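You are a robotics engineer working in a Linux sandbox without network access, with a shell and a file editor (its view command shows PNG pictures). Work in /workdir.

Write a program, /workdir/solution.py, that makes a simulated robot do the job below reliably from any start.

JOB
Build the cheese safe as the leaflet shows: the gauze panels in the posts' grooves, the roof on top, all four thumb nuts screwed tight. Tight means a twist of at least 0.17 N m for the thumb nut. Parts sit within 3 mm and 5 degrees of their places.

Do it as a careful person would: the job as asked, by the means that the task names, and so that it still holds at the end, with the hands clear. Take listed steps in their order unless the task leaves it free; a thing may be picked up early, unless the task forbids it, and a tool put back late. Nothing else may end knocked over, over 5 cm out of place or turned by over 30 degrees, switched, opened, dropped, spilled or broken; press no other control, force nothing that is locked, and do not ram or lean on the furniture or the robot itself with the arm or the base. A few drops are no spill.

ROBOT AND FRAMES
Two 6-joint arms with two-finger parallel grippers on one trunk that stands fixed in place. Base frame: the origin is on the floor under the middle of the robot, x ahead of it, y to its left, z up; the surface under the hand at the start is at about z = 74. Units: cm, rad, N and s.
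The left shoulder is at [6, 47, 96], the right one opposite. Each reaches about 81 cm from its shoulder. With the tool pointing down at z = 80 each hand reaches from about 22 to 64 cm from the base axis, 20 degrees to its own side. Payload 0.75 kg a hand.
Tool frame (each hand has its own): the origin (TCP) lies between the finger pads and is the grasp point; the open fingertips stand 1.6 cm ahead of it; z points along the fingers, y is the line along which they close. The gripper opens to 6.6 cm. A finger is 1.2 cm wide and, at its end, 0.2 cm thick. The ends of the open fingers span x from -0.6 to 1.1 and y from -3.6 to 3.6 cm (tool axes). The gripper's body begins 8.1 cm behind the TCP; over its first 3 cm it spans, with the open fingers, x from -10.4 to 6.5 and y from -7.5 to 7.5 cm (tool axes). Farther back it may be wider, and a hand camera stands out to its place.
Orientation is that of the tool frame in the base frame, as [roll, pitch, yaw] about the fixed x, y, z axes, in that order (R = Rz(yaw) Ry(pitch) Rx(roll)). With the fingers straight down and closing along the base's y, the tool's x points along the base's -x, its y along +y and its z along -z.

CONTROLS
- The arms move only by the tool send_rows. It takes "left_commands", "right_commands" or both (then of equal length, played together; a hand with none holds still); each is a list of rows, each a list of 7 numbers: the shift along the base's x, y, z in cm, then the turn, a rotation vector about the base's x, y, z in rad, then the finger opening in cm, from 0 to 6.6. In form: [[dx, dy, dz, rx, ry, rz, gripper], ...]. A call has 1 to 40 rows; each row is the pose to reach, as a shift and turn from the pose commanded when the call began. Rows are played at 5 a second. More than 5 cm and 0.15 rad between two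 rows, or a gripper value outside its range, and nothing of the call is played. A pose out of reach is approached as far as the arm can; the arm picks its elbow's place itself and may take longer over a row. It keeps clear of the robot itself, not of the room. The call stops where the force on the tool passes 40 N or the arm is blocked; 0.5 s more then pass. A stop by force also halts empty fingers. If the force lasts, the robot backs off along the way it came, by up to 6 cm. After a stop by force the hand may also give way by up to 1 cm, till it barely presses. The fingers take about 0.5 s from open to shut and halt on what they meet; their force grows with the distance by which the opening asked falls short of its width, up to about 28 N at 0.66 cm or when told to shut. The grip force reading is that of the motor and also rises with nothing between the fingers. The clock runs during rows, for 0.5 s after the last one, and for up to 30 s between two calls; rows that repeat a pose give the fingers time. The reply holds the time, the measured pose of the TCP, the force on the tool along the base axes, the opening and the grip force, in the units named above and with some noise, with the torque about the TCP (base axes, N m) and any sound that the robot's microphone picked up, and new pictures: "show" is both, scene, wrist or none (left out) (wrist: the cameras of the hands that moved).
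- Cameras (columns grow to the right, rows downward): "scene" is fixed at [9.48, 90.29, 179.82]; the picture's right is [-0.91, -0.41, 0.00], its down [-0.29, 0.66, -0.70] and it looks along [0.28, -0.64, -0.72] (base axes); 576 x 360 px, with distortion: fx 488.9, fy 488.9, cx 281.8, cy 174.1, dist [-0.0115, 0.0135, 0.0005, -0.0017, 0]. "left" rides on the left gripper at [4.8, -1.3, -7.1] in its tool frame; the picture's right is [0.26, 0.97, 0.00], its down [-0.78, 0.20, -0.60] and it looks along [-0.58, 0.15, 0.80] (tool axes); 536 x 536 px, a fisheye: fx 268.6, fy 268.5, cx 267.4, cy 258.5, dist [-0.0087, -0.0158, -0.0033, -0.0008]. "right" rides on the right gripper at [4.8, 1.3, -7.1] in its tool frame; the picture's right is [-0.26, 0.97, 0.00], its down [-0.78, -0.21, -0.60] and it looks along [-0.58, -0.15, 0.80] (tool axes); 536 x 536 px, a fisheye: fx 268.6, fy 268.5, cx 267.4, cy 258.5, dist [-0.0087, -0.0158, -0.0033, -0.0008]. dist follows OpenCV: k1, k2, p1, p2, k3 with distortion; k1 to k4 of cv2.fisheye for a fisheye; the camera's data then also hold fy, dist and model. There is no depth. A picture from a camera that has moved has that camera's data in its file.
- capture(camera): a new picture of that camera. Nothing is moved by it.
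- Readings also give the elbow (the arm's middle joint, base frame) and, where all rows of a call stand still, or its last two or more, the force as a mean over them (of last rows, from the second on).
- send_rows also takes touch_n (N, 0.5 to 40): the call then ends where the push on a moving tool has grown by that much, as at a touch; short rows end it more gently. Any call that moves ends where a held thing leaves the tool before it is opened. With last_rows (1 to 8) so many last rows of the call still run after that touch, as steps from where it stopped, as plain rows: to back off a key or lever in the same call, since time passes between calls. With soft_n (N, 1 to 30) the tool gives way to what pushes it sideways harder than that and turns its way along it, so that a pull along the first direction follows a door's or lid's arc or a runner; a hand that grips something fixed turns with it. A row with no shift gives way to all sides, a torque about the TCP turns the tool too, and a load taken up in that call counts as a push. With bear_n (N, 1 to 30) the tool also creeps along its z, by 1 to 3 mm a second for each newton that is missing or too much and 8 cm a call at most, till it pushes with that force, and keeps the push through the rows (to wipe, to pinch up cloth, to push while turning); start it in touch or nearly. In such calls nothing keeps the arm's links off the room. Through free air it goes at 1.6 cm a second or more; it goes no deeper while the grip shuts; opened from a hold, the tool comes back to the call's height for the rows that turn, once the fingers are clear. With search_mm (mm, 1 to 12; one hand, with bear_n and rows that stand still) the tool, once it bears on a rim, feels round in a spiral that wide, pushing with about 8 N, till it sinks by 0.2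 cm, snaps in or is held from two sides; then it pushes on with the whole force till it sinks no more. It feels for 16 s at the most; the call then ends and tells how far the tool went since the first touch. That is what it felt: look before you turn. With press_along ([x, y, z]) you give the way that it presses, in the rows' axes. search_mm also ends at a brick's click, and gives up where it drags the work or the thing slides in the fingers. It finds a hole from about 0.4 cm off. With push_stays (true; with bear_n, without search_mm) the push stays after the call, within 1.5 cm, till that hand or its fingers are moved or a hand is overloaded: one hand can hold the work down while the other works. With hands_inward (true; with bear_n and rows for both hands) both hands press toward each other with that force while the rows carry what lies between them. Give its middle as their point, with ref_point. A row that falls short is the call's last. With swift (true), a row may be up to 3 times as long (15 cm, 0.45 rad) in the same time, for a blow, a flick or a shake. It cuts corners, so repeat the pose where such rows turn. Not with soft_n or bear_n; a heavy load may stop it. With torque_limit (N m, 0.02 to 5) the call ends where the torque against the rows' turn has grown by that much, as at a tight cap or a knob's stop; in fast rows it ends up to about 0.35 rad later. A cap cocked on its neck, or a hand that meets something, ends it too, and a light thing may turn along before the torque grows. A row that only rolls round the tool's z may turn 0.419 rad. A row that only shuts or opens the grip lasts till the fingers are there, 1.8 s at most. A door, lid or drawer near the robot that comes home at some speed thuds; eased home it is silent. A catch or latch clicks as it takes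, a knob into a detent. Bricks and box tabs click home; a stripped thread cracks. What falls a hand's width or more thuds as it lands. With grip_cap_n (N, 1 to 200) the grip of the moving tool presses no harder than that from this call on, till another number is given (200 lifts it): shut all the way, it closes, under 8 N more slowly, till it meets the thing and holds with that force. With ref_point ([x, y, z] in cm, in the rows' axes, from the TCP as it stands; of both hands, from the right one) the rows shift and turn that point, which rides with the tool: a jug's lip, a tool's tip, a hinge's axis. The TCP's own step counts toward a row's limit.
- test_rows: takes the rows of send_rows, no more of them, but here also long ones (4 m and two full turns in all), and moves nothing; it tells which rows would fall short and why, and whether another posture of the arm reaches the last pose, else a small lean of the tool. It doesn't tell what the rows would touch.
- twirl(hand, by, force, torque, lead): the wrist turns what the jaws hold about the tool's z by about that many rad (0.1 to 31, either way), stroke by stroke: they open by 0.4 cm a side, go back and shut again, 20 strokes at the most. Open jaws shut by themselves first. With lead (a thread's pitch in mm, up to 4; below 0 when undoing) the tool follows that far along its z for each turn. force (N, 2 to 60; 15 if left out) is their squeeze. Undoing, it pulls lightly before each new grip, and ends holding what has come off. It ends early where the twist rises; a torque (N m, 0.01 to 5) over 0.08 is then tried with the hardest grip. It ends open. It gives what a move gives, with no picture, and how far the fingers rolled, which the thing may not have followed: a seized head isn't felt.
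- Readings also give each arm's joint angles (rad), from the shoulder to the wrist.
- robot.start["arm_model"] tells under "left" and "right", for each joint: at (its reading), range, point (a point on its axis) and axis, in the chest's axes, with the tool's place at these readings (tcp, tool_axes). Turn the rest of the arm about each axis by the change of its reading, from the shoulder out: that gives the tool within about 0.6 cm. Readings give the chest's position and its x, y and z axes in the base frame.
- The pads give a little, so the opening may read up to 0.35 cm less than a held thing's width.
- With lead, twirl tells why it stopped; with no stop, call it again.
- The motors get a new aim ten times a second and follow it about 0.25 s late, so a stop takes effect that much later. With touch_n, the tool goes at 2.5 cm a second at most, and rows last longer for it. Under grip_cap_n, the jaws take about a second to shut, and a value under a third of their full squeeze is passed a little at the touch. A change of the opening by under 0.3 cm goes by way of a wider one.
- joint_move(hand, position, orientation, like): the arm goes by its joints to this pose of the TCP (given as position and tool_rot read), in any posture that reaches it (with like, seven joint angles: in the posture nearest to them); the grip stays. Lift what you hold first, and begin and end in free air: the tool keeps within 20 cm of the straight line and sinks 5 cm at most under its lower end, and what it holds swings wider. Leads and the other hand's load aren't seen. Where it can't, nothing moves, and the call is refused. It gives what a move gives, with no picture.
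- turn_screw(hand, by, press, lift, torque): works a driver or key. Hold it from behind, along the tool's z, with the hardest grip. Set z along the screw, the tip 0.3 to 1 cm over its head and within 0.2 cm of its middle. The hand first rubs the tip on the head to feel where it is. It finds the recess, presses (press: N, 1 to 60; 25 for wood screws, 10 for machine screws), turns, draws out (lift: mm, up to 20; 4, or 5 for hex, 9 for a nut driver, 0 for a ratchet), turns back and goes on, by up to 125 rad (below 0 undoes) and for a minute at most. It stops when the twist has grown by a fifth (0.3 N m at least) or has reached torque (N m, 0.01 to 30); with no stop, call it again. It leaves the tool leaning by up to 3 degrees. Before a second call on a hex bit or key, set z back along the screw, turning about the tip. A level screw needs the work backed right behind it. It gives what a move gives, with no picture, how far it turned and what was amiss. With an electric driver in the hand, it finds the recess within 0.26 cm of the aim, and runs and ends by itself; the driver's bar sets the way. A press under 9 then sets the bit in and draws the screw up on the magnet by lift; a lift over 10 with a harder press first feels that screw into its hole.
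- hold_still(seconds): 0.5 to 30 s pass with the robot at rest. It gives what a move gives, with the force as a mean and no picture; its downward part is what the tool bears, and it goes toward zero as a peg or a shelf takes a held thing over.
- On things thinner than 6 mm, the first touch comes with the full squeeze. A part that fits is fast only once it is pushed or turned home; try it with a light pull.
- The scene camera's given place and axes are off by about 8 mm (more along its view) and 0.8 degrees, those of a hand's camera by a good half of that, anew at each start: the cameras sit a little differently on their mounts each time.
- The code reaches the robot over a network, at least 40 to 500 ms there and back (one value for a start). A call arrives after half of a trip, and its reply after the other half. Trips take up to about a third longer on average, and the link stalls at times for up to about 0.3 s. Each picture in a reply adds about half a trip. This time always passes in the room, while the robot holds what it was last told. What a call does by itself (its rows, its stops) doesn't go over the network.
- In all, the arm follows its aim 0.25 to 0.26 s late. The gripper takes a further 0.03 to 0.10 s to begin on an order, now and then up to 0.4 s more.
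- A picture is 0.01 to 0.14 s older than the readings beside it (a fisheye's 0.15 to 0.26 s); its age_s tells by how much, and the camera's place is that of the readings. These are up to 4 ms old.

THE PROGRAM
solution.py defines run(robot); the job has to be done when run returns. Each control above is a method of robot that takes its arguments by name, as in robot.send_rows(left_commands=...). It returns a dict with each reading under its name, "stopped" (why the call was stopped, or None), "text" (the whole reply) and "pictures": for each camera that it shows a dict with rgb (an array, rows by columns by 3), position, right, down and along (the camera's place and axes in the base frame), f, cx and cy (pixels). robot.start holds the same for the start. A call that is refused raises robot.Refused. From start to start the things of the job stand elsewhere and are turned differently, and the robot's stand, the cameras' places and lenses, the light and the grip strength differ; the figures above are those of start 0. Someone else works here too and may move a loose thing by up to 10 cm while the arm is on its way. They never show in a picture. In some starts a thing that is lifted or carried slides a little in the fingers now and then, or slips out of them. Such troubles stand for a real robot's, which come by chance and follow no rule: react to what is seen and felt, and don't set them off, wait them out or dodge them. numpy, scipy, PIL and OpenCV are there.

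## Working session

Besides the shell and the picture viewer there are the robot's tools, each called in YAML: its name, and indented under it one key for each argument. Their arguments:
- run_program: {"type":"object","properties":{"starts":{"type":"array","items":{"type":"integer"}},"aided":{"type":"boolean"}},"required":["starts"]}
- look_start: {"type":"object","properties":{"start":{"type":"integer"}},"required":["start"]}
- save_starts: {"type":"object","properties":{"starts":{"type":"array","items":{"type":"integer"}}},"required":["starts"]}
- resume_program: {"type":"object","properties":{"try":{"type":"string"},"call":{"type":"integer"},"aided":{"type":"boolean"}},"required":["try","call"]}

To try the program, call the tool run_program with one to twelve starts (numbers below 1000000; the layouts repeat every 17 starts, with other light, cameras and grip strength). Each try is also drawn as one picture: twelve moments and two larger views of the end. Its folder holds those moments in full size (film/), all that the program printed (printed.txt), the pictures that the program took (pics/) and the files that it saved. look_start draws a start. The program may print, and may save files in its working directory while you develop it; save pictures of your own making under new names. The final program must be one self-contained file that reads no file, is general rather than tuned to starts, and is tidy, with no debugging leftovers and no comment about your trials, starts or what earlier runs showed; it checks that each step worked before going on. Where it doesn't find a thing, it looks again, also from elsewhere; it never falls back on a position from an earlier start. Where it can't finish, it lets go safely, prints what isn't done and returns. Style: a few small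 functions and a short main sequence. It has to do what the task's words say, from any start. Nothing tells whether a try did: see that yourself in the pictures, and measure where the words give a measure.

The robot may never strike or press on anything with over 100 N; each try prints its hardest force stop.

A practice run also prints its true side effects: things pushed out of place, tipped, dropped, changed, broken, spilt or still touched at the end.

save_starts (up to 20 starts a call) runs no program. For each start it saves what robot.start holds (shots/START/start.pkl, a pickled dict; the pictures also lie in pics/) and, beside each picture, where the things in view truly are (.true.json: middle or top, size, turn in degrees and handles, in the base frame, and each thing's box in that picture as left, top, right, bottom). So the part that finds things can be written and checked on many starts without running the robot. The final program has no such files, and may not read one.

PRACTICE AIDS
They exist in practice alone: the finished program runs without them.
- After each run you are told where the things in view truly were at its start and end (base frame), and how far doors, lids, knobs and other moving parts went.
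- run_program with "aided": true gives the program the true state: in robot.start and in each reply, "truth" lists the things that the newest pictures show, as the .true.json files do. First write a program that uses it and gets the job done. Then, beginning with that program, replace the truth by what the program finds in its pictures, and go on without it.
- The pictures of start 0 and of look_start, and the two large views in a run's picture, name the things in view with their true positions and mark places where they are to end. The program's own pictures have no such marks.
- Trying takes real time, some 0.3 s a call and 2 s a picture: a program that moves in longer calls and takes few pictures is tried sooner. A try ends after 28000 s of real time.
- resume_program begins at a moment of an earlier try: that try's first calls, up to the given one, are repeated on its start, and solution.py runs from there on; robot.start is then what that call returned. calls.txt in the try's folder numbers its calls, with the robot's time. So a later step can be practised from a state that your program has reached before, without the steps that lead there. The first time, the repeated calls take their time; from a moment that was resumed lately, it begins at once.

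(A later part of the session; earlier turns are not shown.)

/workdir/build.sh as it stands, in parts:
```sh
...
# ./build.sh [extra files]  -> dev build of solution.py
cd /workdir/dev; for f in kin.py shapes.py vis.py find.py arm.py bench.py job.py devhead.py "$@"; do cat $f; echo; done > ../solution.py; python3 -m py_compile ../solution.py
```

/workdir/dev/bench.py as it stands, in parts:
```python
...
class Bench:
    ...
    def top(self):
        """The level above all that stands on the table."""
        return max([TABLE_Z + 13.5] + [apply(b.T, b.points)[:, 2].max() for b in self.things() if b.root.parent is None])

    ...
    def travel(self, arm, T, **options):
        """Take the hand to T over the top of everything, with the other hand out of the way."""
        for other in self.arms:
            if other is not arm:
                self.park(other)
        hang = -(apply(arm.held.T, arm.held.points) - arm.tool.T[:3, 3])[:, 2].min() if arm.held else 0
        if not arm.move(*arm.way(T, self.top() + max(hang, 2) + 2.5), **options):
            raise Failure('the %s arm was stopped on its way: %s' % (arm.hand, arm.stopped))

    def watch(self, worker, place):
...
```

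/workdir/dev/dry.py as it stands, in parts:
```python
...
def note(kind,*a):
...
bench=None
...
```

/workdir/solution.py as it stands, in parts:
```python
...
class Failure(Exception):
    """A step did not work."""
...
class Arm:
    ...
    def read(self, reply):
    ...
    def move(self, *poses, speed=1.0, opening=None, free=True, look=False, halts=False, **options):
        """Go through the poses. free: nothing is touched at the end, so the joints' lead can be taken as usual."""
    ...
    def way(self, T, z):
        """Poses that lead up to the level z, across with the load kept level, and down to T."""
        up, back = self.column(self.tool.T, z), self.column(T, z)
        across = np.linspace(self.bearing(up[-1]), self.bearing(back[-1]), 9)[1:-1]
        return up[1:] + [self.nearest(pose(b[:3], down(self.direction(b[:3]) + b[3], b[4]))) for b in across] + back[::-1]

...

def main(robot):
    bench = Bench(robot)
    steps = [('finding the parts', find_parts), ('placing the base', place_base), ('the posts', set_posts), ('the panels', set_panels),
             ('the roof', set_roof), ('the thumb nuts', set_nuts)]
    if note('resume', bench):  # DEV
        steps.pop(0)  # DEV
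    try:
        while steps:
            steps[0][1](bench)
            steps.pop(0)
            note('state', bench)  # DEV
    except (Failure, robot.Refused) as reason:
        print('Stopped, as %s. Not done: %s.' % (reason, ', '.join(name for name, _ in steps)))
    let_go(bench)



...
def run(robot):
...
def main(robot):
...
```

```bash
cd /workdir; cat dev/kin.py dev/shapes.py; cat dev/devhead.py; cat dev/dry.py; nproc; free -g
```

```text
import cv2
import numpy as np
from scipy.ndimage import maximum_filter1d
from scipy.spatial import ConvexHull
from scipy.spatial.transform import Rotation

# ---------------------------------------------------------------- poses and arm kinematics

PI = np.pi
SIDE = {'left': -1.0, 'right': 1.0}
UPPER_ARM, FOREARM, HAND = np.array([5.955, 0, 30.0]), 30.0, 19.97
LOW = np.array([-3.054, -1.815, 0.035, -3.054, -1.832, -3.054])
HIGH = np.array([3.054, 1.221, 3.106, 3.054, 2.199, 3.054])


def rot_x(a):
    return np.array([[1, 0, 0], [0, np.cos(a), -np.sin(a)], [0, np.sin(a), np.cos(a)]])


def rot_y(a):
    return np.array([[np.cos(a), 0, np.sin(a)], [0, 1, 0], [-np.sin(a), 0, np.cos(a)]])


def rot_z(a):
    return np.array([[np.cos(a), -np.sin(a), 0], [np.sin(a), np.cos(a), 0], [0, 0, 1]])


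def pose(p=(0, 0, 0), R=np.eye(3)):
    T = np.eye(4)
    T[:3, :3], T[:3, 3] = R, p
    return T


def inv(T):
    return pose(-T[:3, :3].T @ T[:3, 3], T[:3, :3].T)


def apply(T, points):
    return np.asarray(points, float) @ T[:3, :3].T + T[:3, 3]


def rotvec(R):
    return Rotation.from_matrix(R).as_rotvec()


def twist(x):
    return pose(x[:3], cv2.Rodrigues(np.array(x[3:], float))[0])


def untwist(T):
    return np.r_[T[:3, 3], rotvec(T[:3, :3])]


def adjoint(T):
    """Carries a small shift and turn from the frame T into its parent's."""
    return np.block([[T[:3, :3], np.cross(T[:3, 3], T[:3, :3].T).T], [np.zeros((3, 3)), T[:3, :3]]])


def raised(T, height):
    return pose((0, 0, height)) @ T


def flat(T):
    return complex(*T[:2, 3])


def heading(T):
    return np.arctan2(T[1, 0], T[0, 0])


def down(yaw, lean=0.0):
    """The tool pointing down, its camera looking toward yaw; lean tips the fingers that way."""
    return rot_z(yaw) @ rot_y(PI - lean)


def shoulder(hand):
    return np.array([6, -47 * SIDE[hand], 96])


def fk(hand, q):
    s = SIDE[hand]
    waist = rot_z(s * q[0])
    forearm = waist @ rot_y(q[1] + q[2])
    R = forearm @ rot_z(s * q[3]) @ rot_y(q[4]) @ rot_z(s * q[5])
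    return pose(shoulder(hand) + waist @ rot_y(q[1]) @ UPPER_ARM + forearm[:, 2] * FOREARM + R[:, 2] * HAND, R)


def ik(hand, T):
    """Elbow-up, wrist-down joint angles for a tool pose; the arm is stretched where it is out of reach."""
    s, wrist = SIDE[hand], T[:3, 3] - HAND * T[:3, 2] - shoulder(hand)
    upper, crook = np.linalg.norm(UPPER_ARM), np.arctan2(UPPER_ARM[0], UPPER_ARM[2])
    bend = np.arccos(np.clip((wrist @ wrist - upper ** 2 - FOREARM ** 2) / (2 * upper * FOREARM), -1, 1))
    waist = np.arctan2(wrist[1], wrist[0])
    lift = np.arctan2(np.hypot(*wrist[:2]), wrist[2]) - np.arctan2(FOREARM * np.sin(bend), upper + FOREARM * np.cos(bend))
    W = (rot_z(waist) @ rot_y(lift + bend)).T @ T[:3, :3]
    return np.array([s * waist, lift - crook, bend + crook, s * np.arctan2(W[1, 2], W[0, 2]),
                     np.arccos(np.clip(W[2, 2], -1, 1)), s * np.arctan2(W[2, 1], -W[2, 0])])


def read_tool(reply, hand):
    return pose(reply[hand + '_position'], Rotation.from_euler('xyz', reply[hand + '_tool_rot']).as_matrix())


# ---------------------------------------------------------------- shapes

TABLE_Z = 74.0
COLOUR = dict(table=(95, 130, 170), wood=(222, 192, 135), pale=(228, 198, 160), post=(205, 170, 125), slate=(82, 92, 112),
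              hole=(52, 40, 27), green=(95, 155, 118), gauze=(135, 130, 125), brass=(170, 135, 70), knurl=(75, 65, 40),
              handle=(125, 85, 70), finger=(28, 28, 30))
PAINT = {name: i for i, name in enumerate(COLOUR)}
RGB = np.array(list(COLOUR.values()), float)
MIRRORS = [PAINT['brass'], PAINT['knurl']]


def solid(points, paint, edges=None):
    """A convex solid: its corners, face planes, edges (all, or those listed by corner) and paint."""
    points = np.array(points, float)
    planes = np.unique(ConvexHull(points).equations.round(6) + 0.0, axis=0)
    on = np.abs(points @ planes[:, :3].T + planes[:, 3]) < 1e-3
    if edges is None:
        edges = np.argwhere(np.triu(on.astype(int) @ on.T >= 2, 1))
    return points, planes, points[np.array(edges, int).reshape(-1, 2)], PAINT[paint]


def box(x, y, z, paint, edges=None):
    x, y, z = (span(0, v) if np.isscalar(v) else v for v in (x, y, z))
    return solid([(a, b, c) for a in x for b in y for c in z], paint, edges)


def ring(x, y, z, width, sides):
    r = width / 2 * (1 + (PI / sides) ** 2 / 3)
    return [(x + r * np.cos(a), y + r * np.sin(a), z) for a in np.arange(sides) * 2 * PI / sides]


def disc(x, y, width, z, paint, sides=12):
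    return solid(ring(x, y, z[0], width, sides) + ring(x, y, z[1], width, sides), paint)


def span(middle, size):
    return middle - size / 2, middle + size / 2


def panel_shape(length):
    stiles = [box(span(s * (length / 2 - 0.7), 1.4), 0.6, (0, 9.7), 'green') for s in (-1, 1)]
    rails = [box(length - 2.8, 0.6, z, 'green') for z in ((0, 1.2), (8.5, 9.7))]
    return stiles + rails + [box(length - 2.8, 0.1, (1.2, 8.5), 'gauze', ())]


def finger_shape(side):
    """The pointed end with the three edges that show, and a block that hides the rest; y counts from the pad."""
    tip = [(-0.18, 0.004, 1.567), (0.818, 0.004, 1.567), (0.818, 0.132, 1.567), (-1.776, 0.439, -3), (1.439, 1.462, -1.5),
           (-1.776, 1.6, -3), (1.439, 0.3, -1.5)]
    rest = [(x, y, z) for x in (-1.5, 1.9) for y, z in ((0.5, -1.5), (2.2, -0.8), (6, -3.5))]
    rest += [(x, y, -6.5) for x in (-3.5, 2.5) for y in (0, 6)] + [(-2.2, 0.3, -3)]
    return [solid(np.multiply(tip, (1, side, 1)), 'finger', ((0, 1), (0, 3), (2, 4))),
            solid(np.multiply(rest, (1, side, 1)), 'finger', ())]


# Origins: the top of the base and of the holders, a post's shoulder, the underside of the other parts.
CORNERS = np.array([(-1, -1), (1, -1), (1, 1), (-1, 1)]) * (8.5, 6.5)
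POST_HEIGHT, STUD_HEIGHT, ROOF_THICKNESS, NUT_HEIGHT = 9.8, 1.6, 1.0, 1.2
BASE = [box(21.4, 17.4, (-2, 0), 'wood'), box(13.6, 9.6, (-0.3, 0.005), 'slate')]
BASE += [box(span(x, 1.68), span(y, 1.68), (-0.3, 0.005), 'hole') for x, y in CORNERS]
POST = [box(x, y, (0, POST_HEIGHT), 'post') for x, y in (((-1.2, 0.6), (-1.2, 0.6)), ((0.36, 1.2), (0.36, 1.2)),
                                                          ((0.6, 1.2), (-1.2, -0.36)), ((-1.2, -0.36), (0.6, 1.2)))]
POST += [box(1.6, 1.6, (-1.3, 0), 'post'), disc(0, 0, 0.6, (POST_HEIGHT, POST_HEIGHT + STUD_HEIGHT), 'brass', 8)]
ROOF = [box(21.4, 17.4, (0, ROOF_THICKNESS), 'wood'), box(6.6, 1.8, (ROOF_THICKNESS, 3.8), 'handle', ())]
ROOF += [disc(x, y, 0.9, (0.4, ROOF_THICKNESS + 0.005), 'hole') for x, y in CORNERS]
NUT = [solid(ring(0, 0, 0, 2.38, 16) + ring(0, 0, 1.07, 2.38, 16) + ring(0, 0, NUT_HEIGHT, 2.18, 16), 'knurl'),
       disc(0, 0, 2.2, (1.1, NUT_HEIGHT + 0.005), 'brass', 16), disc(0, 0, 0.62, (0.6, NUT_HEIGHT + 0.01), 'hole')]
POST_HOLDER, PANEL_HOLDER = [box(22, 5.6, (-2, 0), 'pale')], [box(18.4, 18.4, (-2.2, 0), 'pale')]
POST_SLOTS, PANEL_SLOTS = (-8.25, -2.75, 2.75, 8.25), ((-7.2, 11.7), (-2.4, 15.7), (2.4, 11.7), (7.2, 15.7))




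import pickle, time, os
LOG = []
RESUME = None
np.set_printoptions(precision=2, suppress=True, linewidth=200)
D = np.radians
def fmt(a):
    if isinstance(a, (float, np.floating)): return '%.2f' % a
    if isinstance(a, np.ndarray) and a.shape == (6,): return '[%.2f %.2f %.2f|%.0f %.0f %.0f]' % (*a[:3], *(1e3 * a[3:]))
    return str(a)
def say(*a):
    with open('trace.txt', 'a') as f: print('c%d t%.0f' % (Spy.calls, Spy.clock), *map(fmt, a), file=f)
def note(kind, *a):
    if kind == 'move':
        arm, T, way, lead, usual = a
        LOG.append(dict(kind=kind, h=arm.hand, q=arm.joints.q, goal=arm.angles(T), way=way, lead=lead, usual=usual, force=arm.reply[arm.hand + '_contact_force']))
    if kind == 'view':
        view, arm, used, shown = a
        im = cv2.resize(view.rgb.astype(np.uint8), None, fx=1.5, fy=1.5, interpolation=cv2.INTER_CUBIC)
        for uv, good, _ in view.drawn.values():
            for p, g in zip(uv, good): cv2.circle(im, np.int32(((p + .5) * 1.5 - .5) * 16), 12, (0, 255, 0) if g else (255, 0, 0), -1, cv2.LINE_AA, 4)
        cv2.imwrite('v%03d.jpg' % Spy.calls, im[..., ::-1], [1, 88])
        say('  view', arm.hand[0], 'fing %.2f' % np.mean([f.score for f in arm.fingers]), ' '.join(
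            ('' if r in shown else 'LOST') + '(' + ' '.join('%s:%.2f/%d' % (b.name, b.score, b.count) for b in r.family() if b.count) + ')' for r in used))
    if kind == 'say': say(*a)
    if kind == 'nut': report(*a)
    if kind == 'after': AFTER(*a)
    if kind == 'search': say('  search', a[0].name, a[1], np.round(a[2], 2))
    if kind == 'state': pickle.dump(dump_state(a[0]), open('state%03d.pkl' % Spy.calls, 'wb')); say('STATE', Spy.calls)
    if kind == 'before':
        LOG.append(dict(kind=kind, call=Spy.calls, state=dump_state(a[0]), h=a[1].hand))
    if kind == 'resume' and RESUME:
        load_state(a[0], pickle.load(open(RESUME, 'rb'))); return True
AFTER = lambda *a: None
def tr(arm, word, near=None, r=3):
    return [(x['centre'], x['yaw'], x['tilt']) for x in arm.reply.get('truth') or [] if word in x['name'] and (near is None or np.hypot(*(np.array(x['centre']) - near)[:2]) < r)]
def report(tag, arm, nut):
    r = arm.reply; seat = nut.seat if nut.parent is not arm.tool else nut; n = tr(arm, 'nut', seat.T[:3, 3], 3); ro = tr(arm, 'roof')
    say(tag, 'tz %.2f' % r[arm.hand + '_wrist_torque'][2], 'roll %.3f' % arm.roll, 'lead6 %.0f' % (1e3 * (ik(arm.hand, arm.aim) - arm.joints.q)[5]),
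        'gap', arm.gap, 'gf', r[arm.hand + '_grip_force'], 'tool', arm.tool.T[:3, 3] - seat.T[:3, 3], r[arm.hand + '_contact_force'], 'nut', n and ro and (n[0][0], n[0][1] - ro[0][1]), 'roof', ro)
class Spy:
    calls = 0; clock = 0
    def __init__(s, robot): s.robot = robot; s.start = robot.start; s.Refused = robot.Refused; s.t0 = time.time()
    def __getattr__(s, name):
        def call(**kw):
            t = time.time(); r = getattr(s.robot, name)(**kw); Spy.calls += 1; Spy.clock = r['clock']
            LOG.append(dict(kind='call', name=name, kw=kw, reply=r, real=time.time() - t))
            if r.get('stopped'): say('  STOP', r['stopped'])
            if any(w in r['text'] for w in ('sound', 'heard', 'thud', 'crack', 'click')): say('  SOUND', extra(r))
            return r
        return call
def run(robot):
    robot = Spy(robot)
    try: main(robot)
    finally:
        print('calls', Spy.calls, 'clock', round(Spy.clock), 'real', round(time.time() - robot.t0), 'in calls', round(sum(l.get('real', 0) for l in LOG)))
        for l in LOG:
            for p in ((l.get('reply') or {}).get('pictures') or {}).values(): p['rgb'] = cv2.imencode('.jpg', np.ascontiguousarray(p['rgb'][..., :3]), [1, 95])[1]
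            if 'state' in l: l['state']['cov'] = l['state']['cov'].astype(np.float64)
        pickle.dump(LOG, open('log.pkl', 'wb'))
def tpose(t, dz=0): return pose(np.array(t['centre']) + [0, 0, dz], rot_z(D(t['yaw'])))
def extra(r):
    skip = ('clock', 'left_', 'right_', 'chest', 'left joints', 'right joints', 'truth')
    return ' | '.join(l for l in r['text'].split('\n') if not l.startswith(skip))[:600]
def all_seats(b): return b.sockets + b.grooves + [b.crown] + b.studs
def dump_state(b):
    B = b.belief; ix = {id(f): i for i, f in enumerate(B.frames)}
    seat = lambda s: all_seats(b).index(s) if s in all_seats(b) else (ix.get(id(s.parent)), s.state, s.depth)
    return dict(cov=B.cov.copy(), frames=[(f.state, ix.get(id(f.parent)), f.found, seat(f.seat) if hasattr(f, 'seat') else None) for f in B.frames],
                turned=[n.turned for n in b.nuts], arms=[(a.aim, a.opening, a.joints.q, ix.get(id(a.held)), a.gap) for a in b.arms], bare=b.bare.astype(np.int8))
def load_state(b, S, read=True):
    B = b.belief; B.cov = S['cov'].copy(); fr = lambda p: None if p is None else B.frames[p]; b.bare = S['bare'].astype(float)
    for f, (s, p, k, seat) in zip(B.frames, S['frames']):
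        f.state, f.parent, f.found = s, fr(p), k
        if seat is not None: f.seat = all_seats(b)[seat] if isinstance(seat, int) else Seat(fr(seat[0]), *seat[1:])
    for n, t in zip(b.nuts, S.get('turned', ())): n.turned = t
    for a, (aim, o, q, held, gap) in zip(b.arms, S['arms']):
        a.aim, a.opening, a.joints.q, a.held, a.gap = aim, o, q, fr(held), gap
        if read: a.read(a.reply); a.samples = 3
# kinematic dry run of the job from the stored surveys: no pictures, perfect moves; reports near-collisions
exec(open('/workdir/dev/util.py').read())
src=open('/workdir/dev/devhead.py').read(); exec(src[src.index('def all_seats'):]); exec(src[src.index('def fmt'):src.index('def say')])
VERB='-v' in sys.argv
def extra(r): return ''
class Fake:
    class Refused(Exception): pass
    def __init__(s,start): s.start=start; s.r=dict(start,pictures=None); s.t=0; s.calls=0; s.worst=(9,''); s.nv=0
    def put(s,h,T):
        s.r=dict(s.r); s.r[h+'_position']=T[:3,3]; s.r[h+'_tool_rot']=Rotation.from_matrix(T[:3,:3]).as_euler('xyz')
    def send_rows(s,**kw):
        for h in SIDE:
            rows=kw.get(h+'_commands')
            if not rows: continue
            A=bench.arms[h=='right']; T0=read_tool(s.r,h); rows=np.array(rows); assert len(rows)<=40
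            pts=obstacles(bench,T0[:3,3],A.held) if 0 else np.concatenate([np.r_[b.outline(np.array([40,0,170.]),.015)[0]] for b in bench.things(A.held)])
            for r in rows:
                T=pose(T0[:3,3]+r[:3],Rotation.from_rotvec(r[3:6]).as_matrix()@T0[:3,:3]); Tt=fk(h,ik(h,T)+A.joints.state)@A.tool.state
                x,y,z=apply(inv(Tt),pts).T
                c=min(np.max([np.abs(x+1.95)-8.45,np.abs(y)-7.5,z+8.1],0).min(),np.max([np.abs(x-5)-2,np.abs(y)-3.5,z+5.8],0).min())
                if c<s.worst[0]: s.worst=(round(c,1),'hand %s c%d %s'%(h,s.calls,A.held and A.held.name))
                if A.held and len(rows)>12 and kw.get('show'):
                    P=apply(Tt@A.held.state@inv(A.held.T),A.held.outline(np.array([40,0,170.]),.01)[0])
                    c=min(b.gap(P).min() for b in bench.things(A.held))
                    if c<min(s.worst[0],.15) and np.linalg.norm(r[:3])>1.5: s.worst=(round(c,1),'load %s c%d'%(A.held.name,s.calls))
            s.put(h,T); s.r[h+'_finger_gap']=rows[-1,6] or s.width; s.t+=len(rows)*.2+.7; s.calls+=1
        return s.r
    def twirl(s,**kw): return dict(s.r,**{'fingers rolled':3})
def note(kind,*a):
    if kind=='say':
        if a[0]=='route': rb.width=dict(post=2.3,panel=.5,roof=1.8,nut=2.25)[a[1]]; line.append('%s%s%.0f%s:%.0f'%(a[1][:2],a[3][0].upper(),a[5],'' if a[-1] else '*',a[2]))
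        if a[0]=='slide': rb.width=1.36; line.append('slide%s%.2f:%.0f'%(a[3][0].upper(),a[2],a[1]))
        if a[0]=='site': line.append('(%.0f,%.0f,%.0f c%.0f e%.0f)'%(a[1][0].real,a[1][0].imag,a[2][0],a[3],a[6]))
        if VERB: print(rb.calls,*map(fmt,a))
    if kind=='resume':
        global bench; bench=a[0]; load_state(bench,pickle.load(open(f'/workdir/dev/survey/{L}.pkl','rb')),False)
        for A in bench.arms: rb.put(A.hand,fk(A.hand,A.joints.q))
        for A in bench.arms: A.read(rb.r); A.aim=A.neutral()
        return True
Arm.play=lambda s,q:np.zeros((2,6))
def nolook(s,arm,wanted=None):
    rb.nv+=1
    for b in s.things(): b.score=1
    return None,s.things()
def screw_down(*a): return .45
bench=None
SHOW={}
Bench.look=nolook
for a in sys.argv[1:]:
    if a.endswith(".py"): exec(open(a).read())
for L in [int(a) for a in sys.argv[1:] if a.isdigit()]:
    rb=Fake(pickle.load(open(f'/workdir/shots/{L}/start.pkl','rb'))); line=[]; t0=time.time(); main(rb)
    print(L,' '.join(line),'| t%.0f c%d v%d'%(rb.t,rb.calls,rb.nv),rb.worst,'%.0fs'%(time.time()-t0),flush=True)
2
               total        used        free      shared  buff/cache   available
Mem:               3           0           3           0           0           3
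Swap:              0           0           0
```

```bash
cd /workdir; cat dev/vis.py dev/find.py
```

```text
# ---------------------------------------------------------------- what is known: frames with a joint uncertainty

class Belief:
    """All estimated frames and the covariance of their errors, six numbers each."""

    def __init__(self):
        self.frames, self.cov = [], np.zeros((0, 0))

    def add(self, frame):
        self.frames.append(frame)
        self.cov = np.pad(self.cov, (0, 6))
        return slice(len(self.cov) - 6, len(self.cov))

    def bodies(self):
        return [f for f in self.frames if isinstance(f, Body) and f.root.found]

    def save(self):
        return self.cov.copy(), [(f.state, f.parent, f.found) for f in self.frames]

    def restore(self, saved):
        self.cov = saved[0].copy()
        for f, values in zip(self.frames, saved[1]):
            f.state, f.parent, f.found = values


def sigmas(across, up, tilt, turn):
    return np.array([across, across, up, tilt, tilt, turn])


class Frame:
    """A pose in a parent frame, or in the room."""

    def __init__(self, belief, state, parent, sigma):
        self.belief, self.state, self.parent, self.cols = belief, state, parent, belief.add(self)
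        self.found = parent is not None
        self.doubt(sigma)

    def doubt(self, sigma, keep=1.0, about=np.eye(4)):
        """Add uncertainty about a pose in the frame; with keep under 1 the error is also less tied to what is known."""
        cov, spread = self.belief.cov, adjoint(about) * (sigma + 1e-5)
        cov[self.cols] *= keep
        cov[:, self.cols] *= keep
        cov[self.cols, self.cols] += spread @ spread.T

    def put(self, T, parent, sigma):
        """Start afresh at pose T in the room, riding on parent."""
        self.parent, self.state, self.found = parent, T if parent is None else inv(parent.T) @ T, True
        self.doubt(sigma, keep=0)

    @property
    def T(self):
        return self.state if self.parent is None else self.parent.T @ self.state

    def correct(self, state, error):
        self.state = state @ twist(error)

    def slopes(self):
        """How the frame shifts and turns about the room's origin with each number of the belief."""
        J = np.zeros((6, len(self.belief.cov))) if self.parent is None else self.parent.slopes()
        J[:, self.cols] = adjoint(self.T)
        return J


class Joints(Frame):
    """The end of an arm: the read angles q and, as state, the offsets by which they are wrong."""

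    def __init__(self, belief, hand):
        super().__init__(belief, np.zeros(6), None, np.full(6, 0.05))
        self.hand, self.q = hand, np.zeros(6)

    @property
    def T(self):
        return fk(self.hand, self.q + self.state)

    def correct(self, state, error):
        self.state = state + error

    def slopes(self):
        J, back = np.zeros((6, len(self.belief.cov))), inv(self.T)
        J[:, self.cols] = np.transpose([untwist(fk(self.hand, self.q + self.state + d) @ back) for d in 1e-6 * np.eye(6)]) / 1e-6
        return J


class Body(Frame):
    """A frame with a shape of convex solids. score: the share of its count of edge points that fitted last."""

    def __init__(self, belief, name, solids, state=np.eye(4), parent=None, sigma=np.zeros(6)):
        super().__init__(belief, state, parent, sigma)
        self.name, self.score, self.count = name, 0.0, 0
        self.points, self.planes, self.edges = (np.concatenate([s[i] for s in solids]) for i in range(3))
        self.first = np.cumsum([0] + [len(s[1]) for s in solids[:-1]])
        self.part = np.repeat(np.arange(len(solids)), [len(s[1]) for s in solids])
        self.paint = np.array([s[3] for s in solids])

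    @property
    def root(self):
        return self.parent.root if isinstance(self.parent, Body) else self

    def family(self):
        """The body and all that rides on it."""
        return [self] + [b for f in self.belief.frames if f.parent is self for b in f.family()]

    def gap(self, points):
        """About how far each point is from the body; below zero inside it."""
        P = apply(inv(self.T), points)
        return np.maximum.reduceat(P @ self.planes[:, :3].T + self.planes[:, 3], self.first, -1).min(-1)

    def hit(self, origin, rays):
        """Which rays come near the body; the distance, paint and surface normal where they meet it."""
        T = self.T
        o, d = apply(inv(T), origin), rays @ T[:3, :3] + 1e-12
        a, b = (self.points.min(0) - o) / d, (self.points.max(0) - o) / d
        near = np.flatnonzero(np.minimum(a, b).max(1).clip(0) <= np.maximum(a, b).min(1))
        facing = d[near] @ self.planes[:, :3].T
        t = -(self.planes[:, :3] @ o + self.planes[:, 3]) / facing
        front = np.where(facing < 0, t, -np.inf)
        enter = np.maximum.reduceat(front, self.first, 1)
        leave = np.minimum.reduceat(np.where(facing > 0, t, np.inf), self.first, 1)
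        enter = np.where((enter <= leave) & (enter > 0), enter, np.inf)
        k = enter.argmin(1)
        face = np.where(self.part == k[:, None], front, -np.inf).argmax(1)
        return near, enter.min(1), self.paint[k], self.planes[face, :3] @ T[:3, :3].T

    def outline(self, eye, step):
        """Points on the body's edges, about step rad apart as seen from eye, and the edges' directions."""
        a, b = apply(self.T, self.edges).transpose(1, 0, 2)
        length = np.linalg.norm(b - a, axis=1)
        n = (length / (step * np.linalg.norm((a + b) / 2 - eye, axis=1).clip(7))).astype(int).clip(1)
        k = np.repeat(np.arange(len(n)), n)
        share = (np.arange(len(k)) - (np.cumsum(n) - n)[k] + 0.7) / (n[k] + 0.4)
        return a[k] + share[:, None] * (b - a)[k], ((b - a) / length[:, None])[k]


# ---------------------------------------------------------------- fitting the shapes' edges to a picture

def features(rgb):
    """Brightness, warmth and greenness; the last two hardly change with shade."""
    r, g, b = np.moveaxis(np.asarray(rgb, np.float32), -1, 0)
    s = r + g + b + 30
    return np.stack([0.5 * np.log(s), 2 * (r - b) / s, 1.5 * (2 * g - r - b) / s], -1)


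def sample(image, uv):
    uv = uv.astype(np.float32)
    return cv2.remap(image, uv[..., 0], uv[..., 1], cv2.INTER_LINEAR, borderMode=cv2.BORDER_REPLICATE)


class View:
    """A fisheye picture and the frame of its camera."""

    def __init__(self, picture, camera):
        self.camera, self.rgb = camera, np.ascontiguousarray(picture['rgb'][..., :3]).astype(np.float32)
        self.features = features(cv2.GaussianBlur(self.rgb, (0, 0), 0.7))
        self.f, self.c = np.array([picture['f'], picture['fy']]), np.array([picture['cx'], picture['cy']])
        self.dist = np.asarray(picture['dist'], float)
        self.drawn = {}  # DEV
        v, u = np.indices(self.rgb.shape[:2])
        self.open = (np.hypot(u - self.c[0], v - self.c[1]) < 0.985 * self.f[0]) & (np.minimum(u, v) > 3) & (u < len(u) - 4) & (v < 470)

    def bend(self, angle):
        return np.polyval(np.r_[self.dist[::-1], 1], np.minimum(angle, 1.45) ** 2)

    def pixel(self, points):
        P = apply(inv(self.camera.T), points)
        r = np.hypot(P[..., 0], P[..., 1]) + 1e-9
        angle = np.arctan2(r, P[..., 2])
        return P[..., :2] * (angle * self.bend(angle) / r)[..., None] * self.f + self.c

    def ray(self, uv):
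        m = (np.asarray(uv, float) - self.c) / self.f
        angle = r = np.hypot(m[..., 0], m[..., 1]) + 1e-9
        for _ in range(5):
            angle = r / self.bend(angle)
        return np.concatenate([m * (np.sin(angle) / r)[..., None], np.cos(angle)[..., None]], -1) @ self.camera.T[:3, :3].T

    def sees(self, uv):
        i = np.clip(np.round(uv).astype(int), 0, len(self.open) - 1)
        return self.open[i[..., 1], i[..., 0]]

    def cast(self, bodies, uv):
        return cast(bodies, self.camera.T[:3, 3], self.ray(uv))


def cast(bodies, eye, rays):
    """Distance, paint and normal of what the rays meet; just under the table where they meet no body."""
    far = (TABLE_Z - eye[2]) / np.minimum(rays[:, 2], -0.02) + 5.0
    paint, normal = np.zeros(len(rays), int), np.tile([0, 0, 1.0], (len(rays), 1))
    for body in bodies:
        i, d, p, n = body.hit(eye, rays)
        m = d < far[i]
        far[i[m]], paint[i[m]], normal[i[m]] = d[m], p[m], n[m]
    return far, paint, normal


def visible_edges(view, used):
    """Edge points that should show: place, pixel, normal, owner, the change of colour across, and whether it is clean."""
    eye, bodies = view.camera.T[:3, 3], view.camera.belief.bodies()
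    parts = [b.outline(eye, 4 / view.f[0]) for b in used]
    P, along = (np.concatenate([p[i] for p in parts]) for i in (0, 1))
    owner = np.repeat(np.arange(len(used)), [len(p[0]) for p in parts])
    uv = view.pixel(P)
    t = view.pixel(P + 0.01 * along) - uv
    size = np.linalg.norm(t, axis=1)
    m = view.sees(uv) & (size > 0.003)
    P, uv, owner, n = P[m], uv[m], owner[m], np.c_[-t[m, 1], t[m, 0]] / size[m, None]
    (d0, p0, n0), (d1, p1, n1) = (view.cast(bodies, uv + s * 0.02 * n) for s in (-1, 1))
    shaped = (np.abs(d0 - d1) > 0.15) | ((n0 * n1).sum(1) < 0.6)
    m = ((p0 != p1) | shaped & (p0 != PAINT['finger'])) & (np.abs(np.minimum(d0, d1) - np.linalg.norm(P - eye, axis=1)) < 0.06)
    P, uv, owner, n, p0, p1, n0, n1 = (a[m] for a in (P, uv, owner, n, p0, p1, n0, n1))
    (_, q0, m0), (_, q1, m1) = (view.cast(bodies, uv + s * 1.8 * n) for s in (-1, 1))
    clean = (q0 == p0) & (q1 == p1) & ((m0 * n0).sum(1) > 0.6) & ((m1 * n1).sum(1) > 0.6)
    a, b = (features(RGB[p] * (0.66 + 0.34 * k[:, 2:].clip(0, 1))) for p, k in ((q0, m0), (q1, m1)))
    mirrors = np.isin(q0, MIRRORS) | np.isin(q1, MIRRORS)
    return P, uv, n, owner, np.where(mirrors[:, None] & (q0 != q1)[:, None], (0.21, 0, 0), b - a), clean


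def edge_strength(view, uv, n, change, reach):
    """For each point, how well an edge of the expected kind fits at each offset along its normal."""
    offsets = np.arange(-reach - 1, reach + 1.1, 0.5)
    at, t = uv[:, None] + offsets[:, None] * n[:, None], np.c_[n[:, 1], -n[:, 0]][:, None]
    f = (sample(view.features, at + t) + sample(view.features, at - t)) / 2
    step, size = f[:, 4:] - f[:, :-4], np.linalg.norm(change, axis=1)[:, None]
    signed, total = (step * (change / (size + 1e-6))[:, None]).sum(2).clip(0), np.linalg.norm(step, axis=2) + 1e-6
    g = np.where(size > 0.22, signed ** 2 / total, total)
    g = np.where(g >= maximum_filter1d(g, 5, axis=1), g, 0) * view.sees(at[:, 2:-2])
    return offsets[2:-2], g * g / (g * g + (0.03 + 0.13 * size) ** 2)


def exact_edge(view, uv, n, offset):
    """The sub-pixel offset of the colour step that lies near the given one."""
    t = np.c_[n[:, 1], -n[:, 0]][:, None]
    for _ in range(2):
        at = uv[:, None] + (offset[:, None] + np.linspace(-2, 2, 9))[..., None] * n[:, None]
        c = sample(view.rgb, at + t) + sample(view.rgb, at) + sample(view.rgb, at - t)
        d = c[:, -1:] - c[:, :1]
        level = ((c - c[:, :1]) * d).sum(2) / ((d * d).sum(2) + 1e-3)
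        offset = offset + np.clip(2.25 - 0.5 * level.sum(1), -0.7, 0.7)
    return offset


def rough_match(J, offsets, strength, worth, moved, reach):
    """Random search for the correction that puts most points on edges."""
    rng = np.random.default_rng(0)
    power, ways = np.linalg.eigh(J.T @ J / len(J))
    power, ways = power[-10:].clip(0), ways[:, -10:]
    spread, x = (power > 0.05) / np.sqrt(1 + 2 * power / reach ** 2), np.zeros(10)
    for width in (reach / 4, reach / 7, reach / 12):
        soft = np.minimum(cv2.GaussianBlur(strength.astype(np.float32), (0, 1), 2 * width, sigmaY=0.01) * 5 * width, 1)
        tries = np.r_[[x], x + rng.normal(size=(700, 10)) * spread * rng.uniform(0.2, 1.2, (700, 1))]
        i = np.clip(np.round((tries @ (J @ ways).T - offsets[0]) * 2).astype(int), 0, len(offsets) - 1)
        x = tries[(soft[np.arange(len(J)), i] @ worth - ((tries + moved @ ways) ** 2).sum(1)).argmax()]
        spread = spread / 2
    return ways @ x


def fit(view, used, widest=40):
    """Correct the belief till the edges of the used bodies lie on those in the picture; give the share that does."""
    belief = view.camera.belief
    root = np.linalg.cholesky(belief.cov + 1e-12 * np.eye(len(belief.cov)))
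    states, moved = [f.state for f in belief.frames], np.zeros(len(root))
    for body in used:
        body.score = body.count = 0
    reach = None
    while reach != 3:
        P, uv, n, owner, change, clean = visible_edges(view, used)
        if len(P) < 10:
            return 0.0
        slope = np.stack([((view.pixel(P + 1e-3 * e) - uv) * n).sum(1) / 1e-3 for e in np.eye(3)], 1)
        lever, own = np.c_[slope, np.cross(P, slope)], view.camera.slopes()
        J = np.concatenate([lever[owner == i] @ ((b.slopes() - own) @ root) for i, b in enumerate(used)])
        reach = max(3, round(reach / 2.2)) if reach else int(np.clip(3 + 3.5 * np.sqrt((J * J).sum(1).mean()), 8, widest))
        offsets, strength = edge_strength(view, uv, n, change, reach)
        contrast = np.linalg.norm(change, axis=1)
        x = rough_match(J, offsets, strength, np.clip(contrast / 0.35, 0.2, 1), moved, reach) if reach > 5 else np.zeros(len(root))
        for width in (2.5, 1.5, 1.0) if reach > 3 else (1.2, 0.8):
            k = (strength * np.exp(-0.5 * ((offsets - (J @ x)[:, None]) / (1.5 * width)) ** 2)).argmax(1)
            found, sure = offsets[k] if reach > 4 else exact_edge(view, uv, n, offsets[k]), strength[np.arange(len(k)), k]
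            for _ in range(3):
                miss = found - J @ x
                weight = sure * np.where(clean, 1, 0.15) / (1 + (miss / (0.7 * width)) ** 2) ** 2
                H = J.T * weight @ J + np.eye(len(root))
                x = np.linalg.solve(H, J.T * weight @ found - moved)
        moved = moved + x
        for frame, state in zip(belief.frames, states):
            frame.correct(state, root[frame.cols] @ moved)
    belief.cov = root @ np.linalg.solve(H, root.T)
    good, told = (sure > 0.3) & (np.abs(miss) < 1.0), contrast > 0.15
    for i, body in enumerate(used):
        body.count = (told & (owner == i)).sum()
        body.score = good[told & (owner == i)].sum() / max(body.count, 1)
    view.drawn[used[0]] = (uv + (J @ x)[:, None] * n, good, np.sqrt(moved @ moved))  # DEV
    return good[told].sum() / max(told.sum(), 10)
# ---------------------------------------------------------------- finding things in a picture

CELL, PATCH = 0.5, 36
LOOSE = sigmas(4, 0.02, 0.001, 0.2)
GRID = np.stack(np.meshgrid(np.arange(0, 100, CELL), np.arange(-85, 85, CELL), indexing='ij'), -1)


def could_be(paint, f):
    """Which features fit a paint."""
    _, warm, green = np.moveaxis(f, -1, 0)
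    wood = (warm > 0.08) & (green < 0.15)
    return dict(table=(warm < -0.08) & (green < 0.1), slate=(warm < 0.05) & (green < 0.1), wood=wood, post=wood,
                pale=(warm > -0.08) | (green > 0.1), green=green > 0.12, handle=(warm > 0.05) & (green < -0.01))[paint]


def from_above(view, z, hiding):
    """The picture's features on the level z, cell by cell, and where that level shows past the hiding bodies."""
    P = np.dstack([GRID, np.full(GRID.shape[:2], z)])
    uv, eye = view.pixel(P), view.camera.T[:3, 3]
    steep = np.linalg.norm(P - eye, axis=2) < 1.9 * (eye[2] - TABLE_Z) + 5
    return sample(view.features, uv), view.sees(uv) & steep & (sample(hiding, (uv - 2) / 4) == 0)


def covered(view, bodies):
    """A coarse mask of what the bodies hide in the picture."""
    uv = np.stack(np.meshgrid(*[np.arange(2.0, len(view.open), 4)] * 2), -1)
    mask = (view.cast(bodies, uv.reshape(-1, 2))[1] > 0).reshape(uv.shape[:2])
    return cv2.dilate(mask.astype(np.uint8), np.ones((3, 3)))


def template(body):
    """A body, its load and the table round it from straight above: for each paint some points and their height."""
    size, eye = body.points.max(0) + 3, body.T[:3, 3] + (0, 0, 1e4)
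    points = np.random.default_rng(0).uniform(-1, 1, (2500, 3)) * size * (1, 1, 0)
    far, paint, _ = cast(body.family(), eye, (apply(body.T, points) - eye) / 1e4)
    for name in ('table', 'slate', 'wood', 'post', 'pale', 'green', 'handle'):
        m = (paint == PAINT[name]) & ((name != 'table') | (np.abs(points) > size - 2).any(1))
        if m.sum() > 15:
            yield name, points[m][:80, :2], max(TABLE_Z, eye[2] - np.median(far[m]))


def best_match(view, body, within):
    """The pose on the table, at most that far from the body's, where its paints fit the picture best."""
    hiding, layers = covered(view, [b for b in body.belief.bodies() if b.root is not body]), []
    for paint, points, z in template(body):
        f, seen = from_above(view, z, hiding)
        fits = could_be(paint, f).astype(np.uint8)
        layers.append((np.pad(np.where(seen, 2 * cv2.dilate(fits, np.ones((3, 3))) + fits, 1), PATCH), points))
    best, near = (0.0, body.T), np.linalg.norm(GRID - body.T[:2, 3], axis=2) < within
    for yaw in np.radians(np.arange(0, 360, 6)):
        score = near.astype(np.float32)
        for value, points in layers:
            cells = np.round(points @ rot_z(yaw)[:2, :2].T / CELL).astype(int) + PATCH
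            score *= sum(value[i:i + near.shape[0], j:j + near.shape[1]] for i, j in cells) / np.float32(3 * len(cells))
        k = np.unravel_index(score.argmax(), score.shape)
        if score[k] > best[0]:
            best = score[k], pose(np.r_[GRID[k], body.T[2, 3]], rot_z(yaw))
    return best


def nut_spots(view, z):
    """Places on the level z, likeliest first, where a small round patch stands out from an even ground."""
    on_table = z < TABLE_Z + 0.5
    hiding = [b for b in view.camera.belief.bodies() if on_table or b.name in ('finger', 'nut')]
    f, seen = from_above(view, z + 0.8, covered(view, hiding))
    ground = cv2.medianBlur(np.clip(100 * (f - (3, 0, 0)) + 128, 0, 255).astype(np.uint8), 13) / 100 + (1.72, -1.28, -1.28)
    odd = np.minimum(np.linalg.norm(f - ground, axis=2) / 0.2, 1)
    r = np.hypot(*np.mgrid[-6:7, -6:7]) * CELL
    inside, around = (lambda a, m=m: cv2.filter2D(a.astype(np.float32), -1, m / m.sum()) for m in (r < 1.2, (r > 2.1) & (r < 3.1)))
    score = (inside(odd * seen) - 1.5 * around(odd * seen) / (around(seen) + 0.01)) * (around(seen) > 0.4)
    score *= could_be('table' if on_table else 'wood', ground)
    peaks = np.argwhere((score > 0.5) & (score == cv2.dilate(score, np.ones((7, 7)))))
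    return [(score[i, j], pose(np.r_[GRID[i, j], z])) for i, j in sorted(peaks, key=lambda k: -score[k[0], k[1]])]


def lock(view, bodies, enough=0.3, widest=40):
    """Fit the bodies; undo the fit unless enough of their edges agree."""
    belief = view.camera.belief
    saved = belief.save()
    if fit(view, bodies, widest) < enough:
        belief.restore(saved)
        return False
    return True


def nudge(view, body, T):
    """Take it that the body shows at T: the camera was off if it can have been by so much, else the body is new there."""
    belief, p = body.belief, body.T[:3, 3]
    J = body.slopes() - view.camera.slopes()
    J = np.r_[(J[:3] + np.cross(J[3:].T, p).T)[:2], J[5:]]
    miss = np.r_[(T[:3, 3] - p)[:2], heading(T @ inv(body.T))]
    pull = np.linalg.solve(J @ belief.cov @ J.T + np.diag([0.5, 0.5, 0.1]) ** 2, miss)
    if body.found and miss @ pull < 12:
        body.doubt(sigmas(0.3, 0, 0, 0.03))
        for frame in belief.frames:
            frame.correct(frame.state, belief.cov[frame.cols] @ J.T @ pull)
    else:
        body.put(T, None, LOOSE)


def search(view, body, within):
    """Find a thing that stands on the table by its paints, then fit it either way round."""
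    belief = body.belief
    likeness, T = best_match(view, body, within)
    if likeness < 0.5:
        return False
    T = T if np.cos(heading(T @ inv(body.T))) > 0 else T @ pose(R=rot_z(PI))
    saved, results = belief.save(), []
    for turn, handicap in ((0, 0), (PI, 0.05)):
        nudge(view, body, T @ pose(R=rot_z(turn)))
        results.append((fit(view, body.family(), 16) - handicap, belief.save()))
        belief.restore(saved)
    score, state = max(results, key=lambda r: r[0])
    note('search', body, likeness, [r[0] for r in results])  # DEV
    if score > 0.45:
        belief.restore(state)
    return score > 0.45


def find_nut(view, nut, near, within):
    """Find a nut that lies on the level of a place, at most that far from it."""
    saved, nut.found = nut.belief.save(), False
    for likeness, T in nut_spots(view, near[2])[:6]:
        if np.linalg.norm(T[:3, 3] - near) < within:
            nut.put(T, None, LOOSE * (1, 1, 1, 1, 1, 0))
            if lock(view, [nut], 1.25 - likeness, 8):
                return True
    nut.belief.restore(saved)
    return False
```

```bash
cd /workdir; ls runs | tail -8; d=$(ls -d runs/033* | head -1); ls $d | grep -v '^v[0-9]' | head -20; head -5 $d/calls.txt; ls $d/pics | head; df -h . | tail -1
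cat > final.sh <<'EOF'
#!/bin/bash
# tidy build of solution.py
cd /workdir/dev; python3 - <<'PY'
import re
text = '\n\n\n'.join(open(f + '.py').read().strip('\n') for f in 'kin shapes vis find arm bench job'.split()) + '\n'
text = ''.join(l for l in text.splitlines(True) if not l.rstrip().endswith('# DEV'))
text = text.replace('def main(robot):', 'def run(robot):')
text = open('head.txt').read() + text
assert 'note(' not in text and 'drawn[' not in text and 'DEV' not in text
open('../solution.py', 'w').write(text)
PY
python3 -m py_compile ../solution.py; wc -l ../solution.py
EOF
chmod +x final.sh
cat > dev/head.txt <<'EOF'
"""Builds the cheese safe: posts into the base, gauze panels into their grooves, the roof on top, the thumb nuts tight.

All things are found and followed by fitting their shapes to the hand cameras' pictures, which also calibrates the arms.
Lengths are in cm, angles in rad, and poses are 4 x 4 matrices.
"""
EOF
python3 - <<'EOF'
p='/workdir/dev/bench.py'; s=open(p).read()
old="""        if not arm.move(*arm.way(T, self.top() + max(hang, 2) + 2.5), **options):
            raise Failure('the %s arm was stopped on its way: %s' % (arm.hand, arm.stopped))
"""
new="""        for _ in range(2):
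            if arm.move(*arm.way(T, self.top() + max(hang, 2) + 2.5), **options):
                return
            if arm.stopped != 'out of reach':
                break
        raise Failure('the %s arm was stopped on its way: %s' % (arm.hand, arm.stopped))
"""
assert old in s; open(p,'w').write(s.replace(old,new))
EOF
./final.sh; python3 -m pyflakes solution.py 2>&1 | head; echo 'PAST_THREAD=-9' > dev/dry9.py; timeout 300 python3 dev/dry.py 9 12 /workdir/dev/dry9.py
```

```text
032_start70
032_start71
032_start76
032_start79
033_start70
033_start71
033_start72
033_start73
calls.txt
film
film.png
log.pkl
pics
printed.txt
solution.py
trace.txt
1 3.5 s send_rows
2 6.4 s send_rows
3 10.8 s send_rows
4 16.7 s send_rows
5 22.4 s send_rows
000_left.json
000_left.png
000_right.json
000_right.png
000_scene.json
000_scene.png
002_left.json
002_left.png
004_left.json
004_left.png
/dev/vda        252G  2.2G   79G   3% /
1467 ../solution.py
python3.13: No module named pyflakes
A thumb nut is tight, with a twist of about 0.33 N m.
A thumb nut is tight, with a twist of about 0.33 N m.
A thumb nut is tight, with a twist of about 0.33 N m.
A thumb nut is tight, with a twist of about 0.33 N m.
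9 (32,8,76 c16 e21) slideL0.00:1 (31,8,76 c13 e21) poL12:2 poL0:1 poL0:1 poL0:0 paL0:1 paL0:1 paL0:1 paL0:1 roR20:3 nuR30*:49 nuR0:25 nuR30*:29 nuL0:8 nuR30*:28 nuL0:8 nuR15*:24 nuL0:8 | t560 c201 v95 (np.float64(1.6), 'hand right c105 None') 3s
A thumb nut is tight, with a twist of about 0.33 N m.
A thumb nut is tight, with a twist of about 0.33 N m.
A thumb nut is tight, with a twist of about 0.33 N m.
A thumb nut is tight, with a twist of about 0.33 N m.
12 (34,6,75 c20 e26) slideL0.00:0 (34,6,75 c19 e26) poL24:11 poL0:1 poL0:2 poL12:1 paL10:3 paL10:2 paL0:1 paL0:1 roR20:3 nuR0:12 nuR0:8 nuR15*:24 nuL0:8 nuR40*:45 nuL0:8 | t513 c183 v87 (np.float64(0.9), 'hand left c10 None') 3s
```

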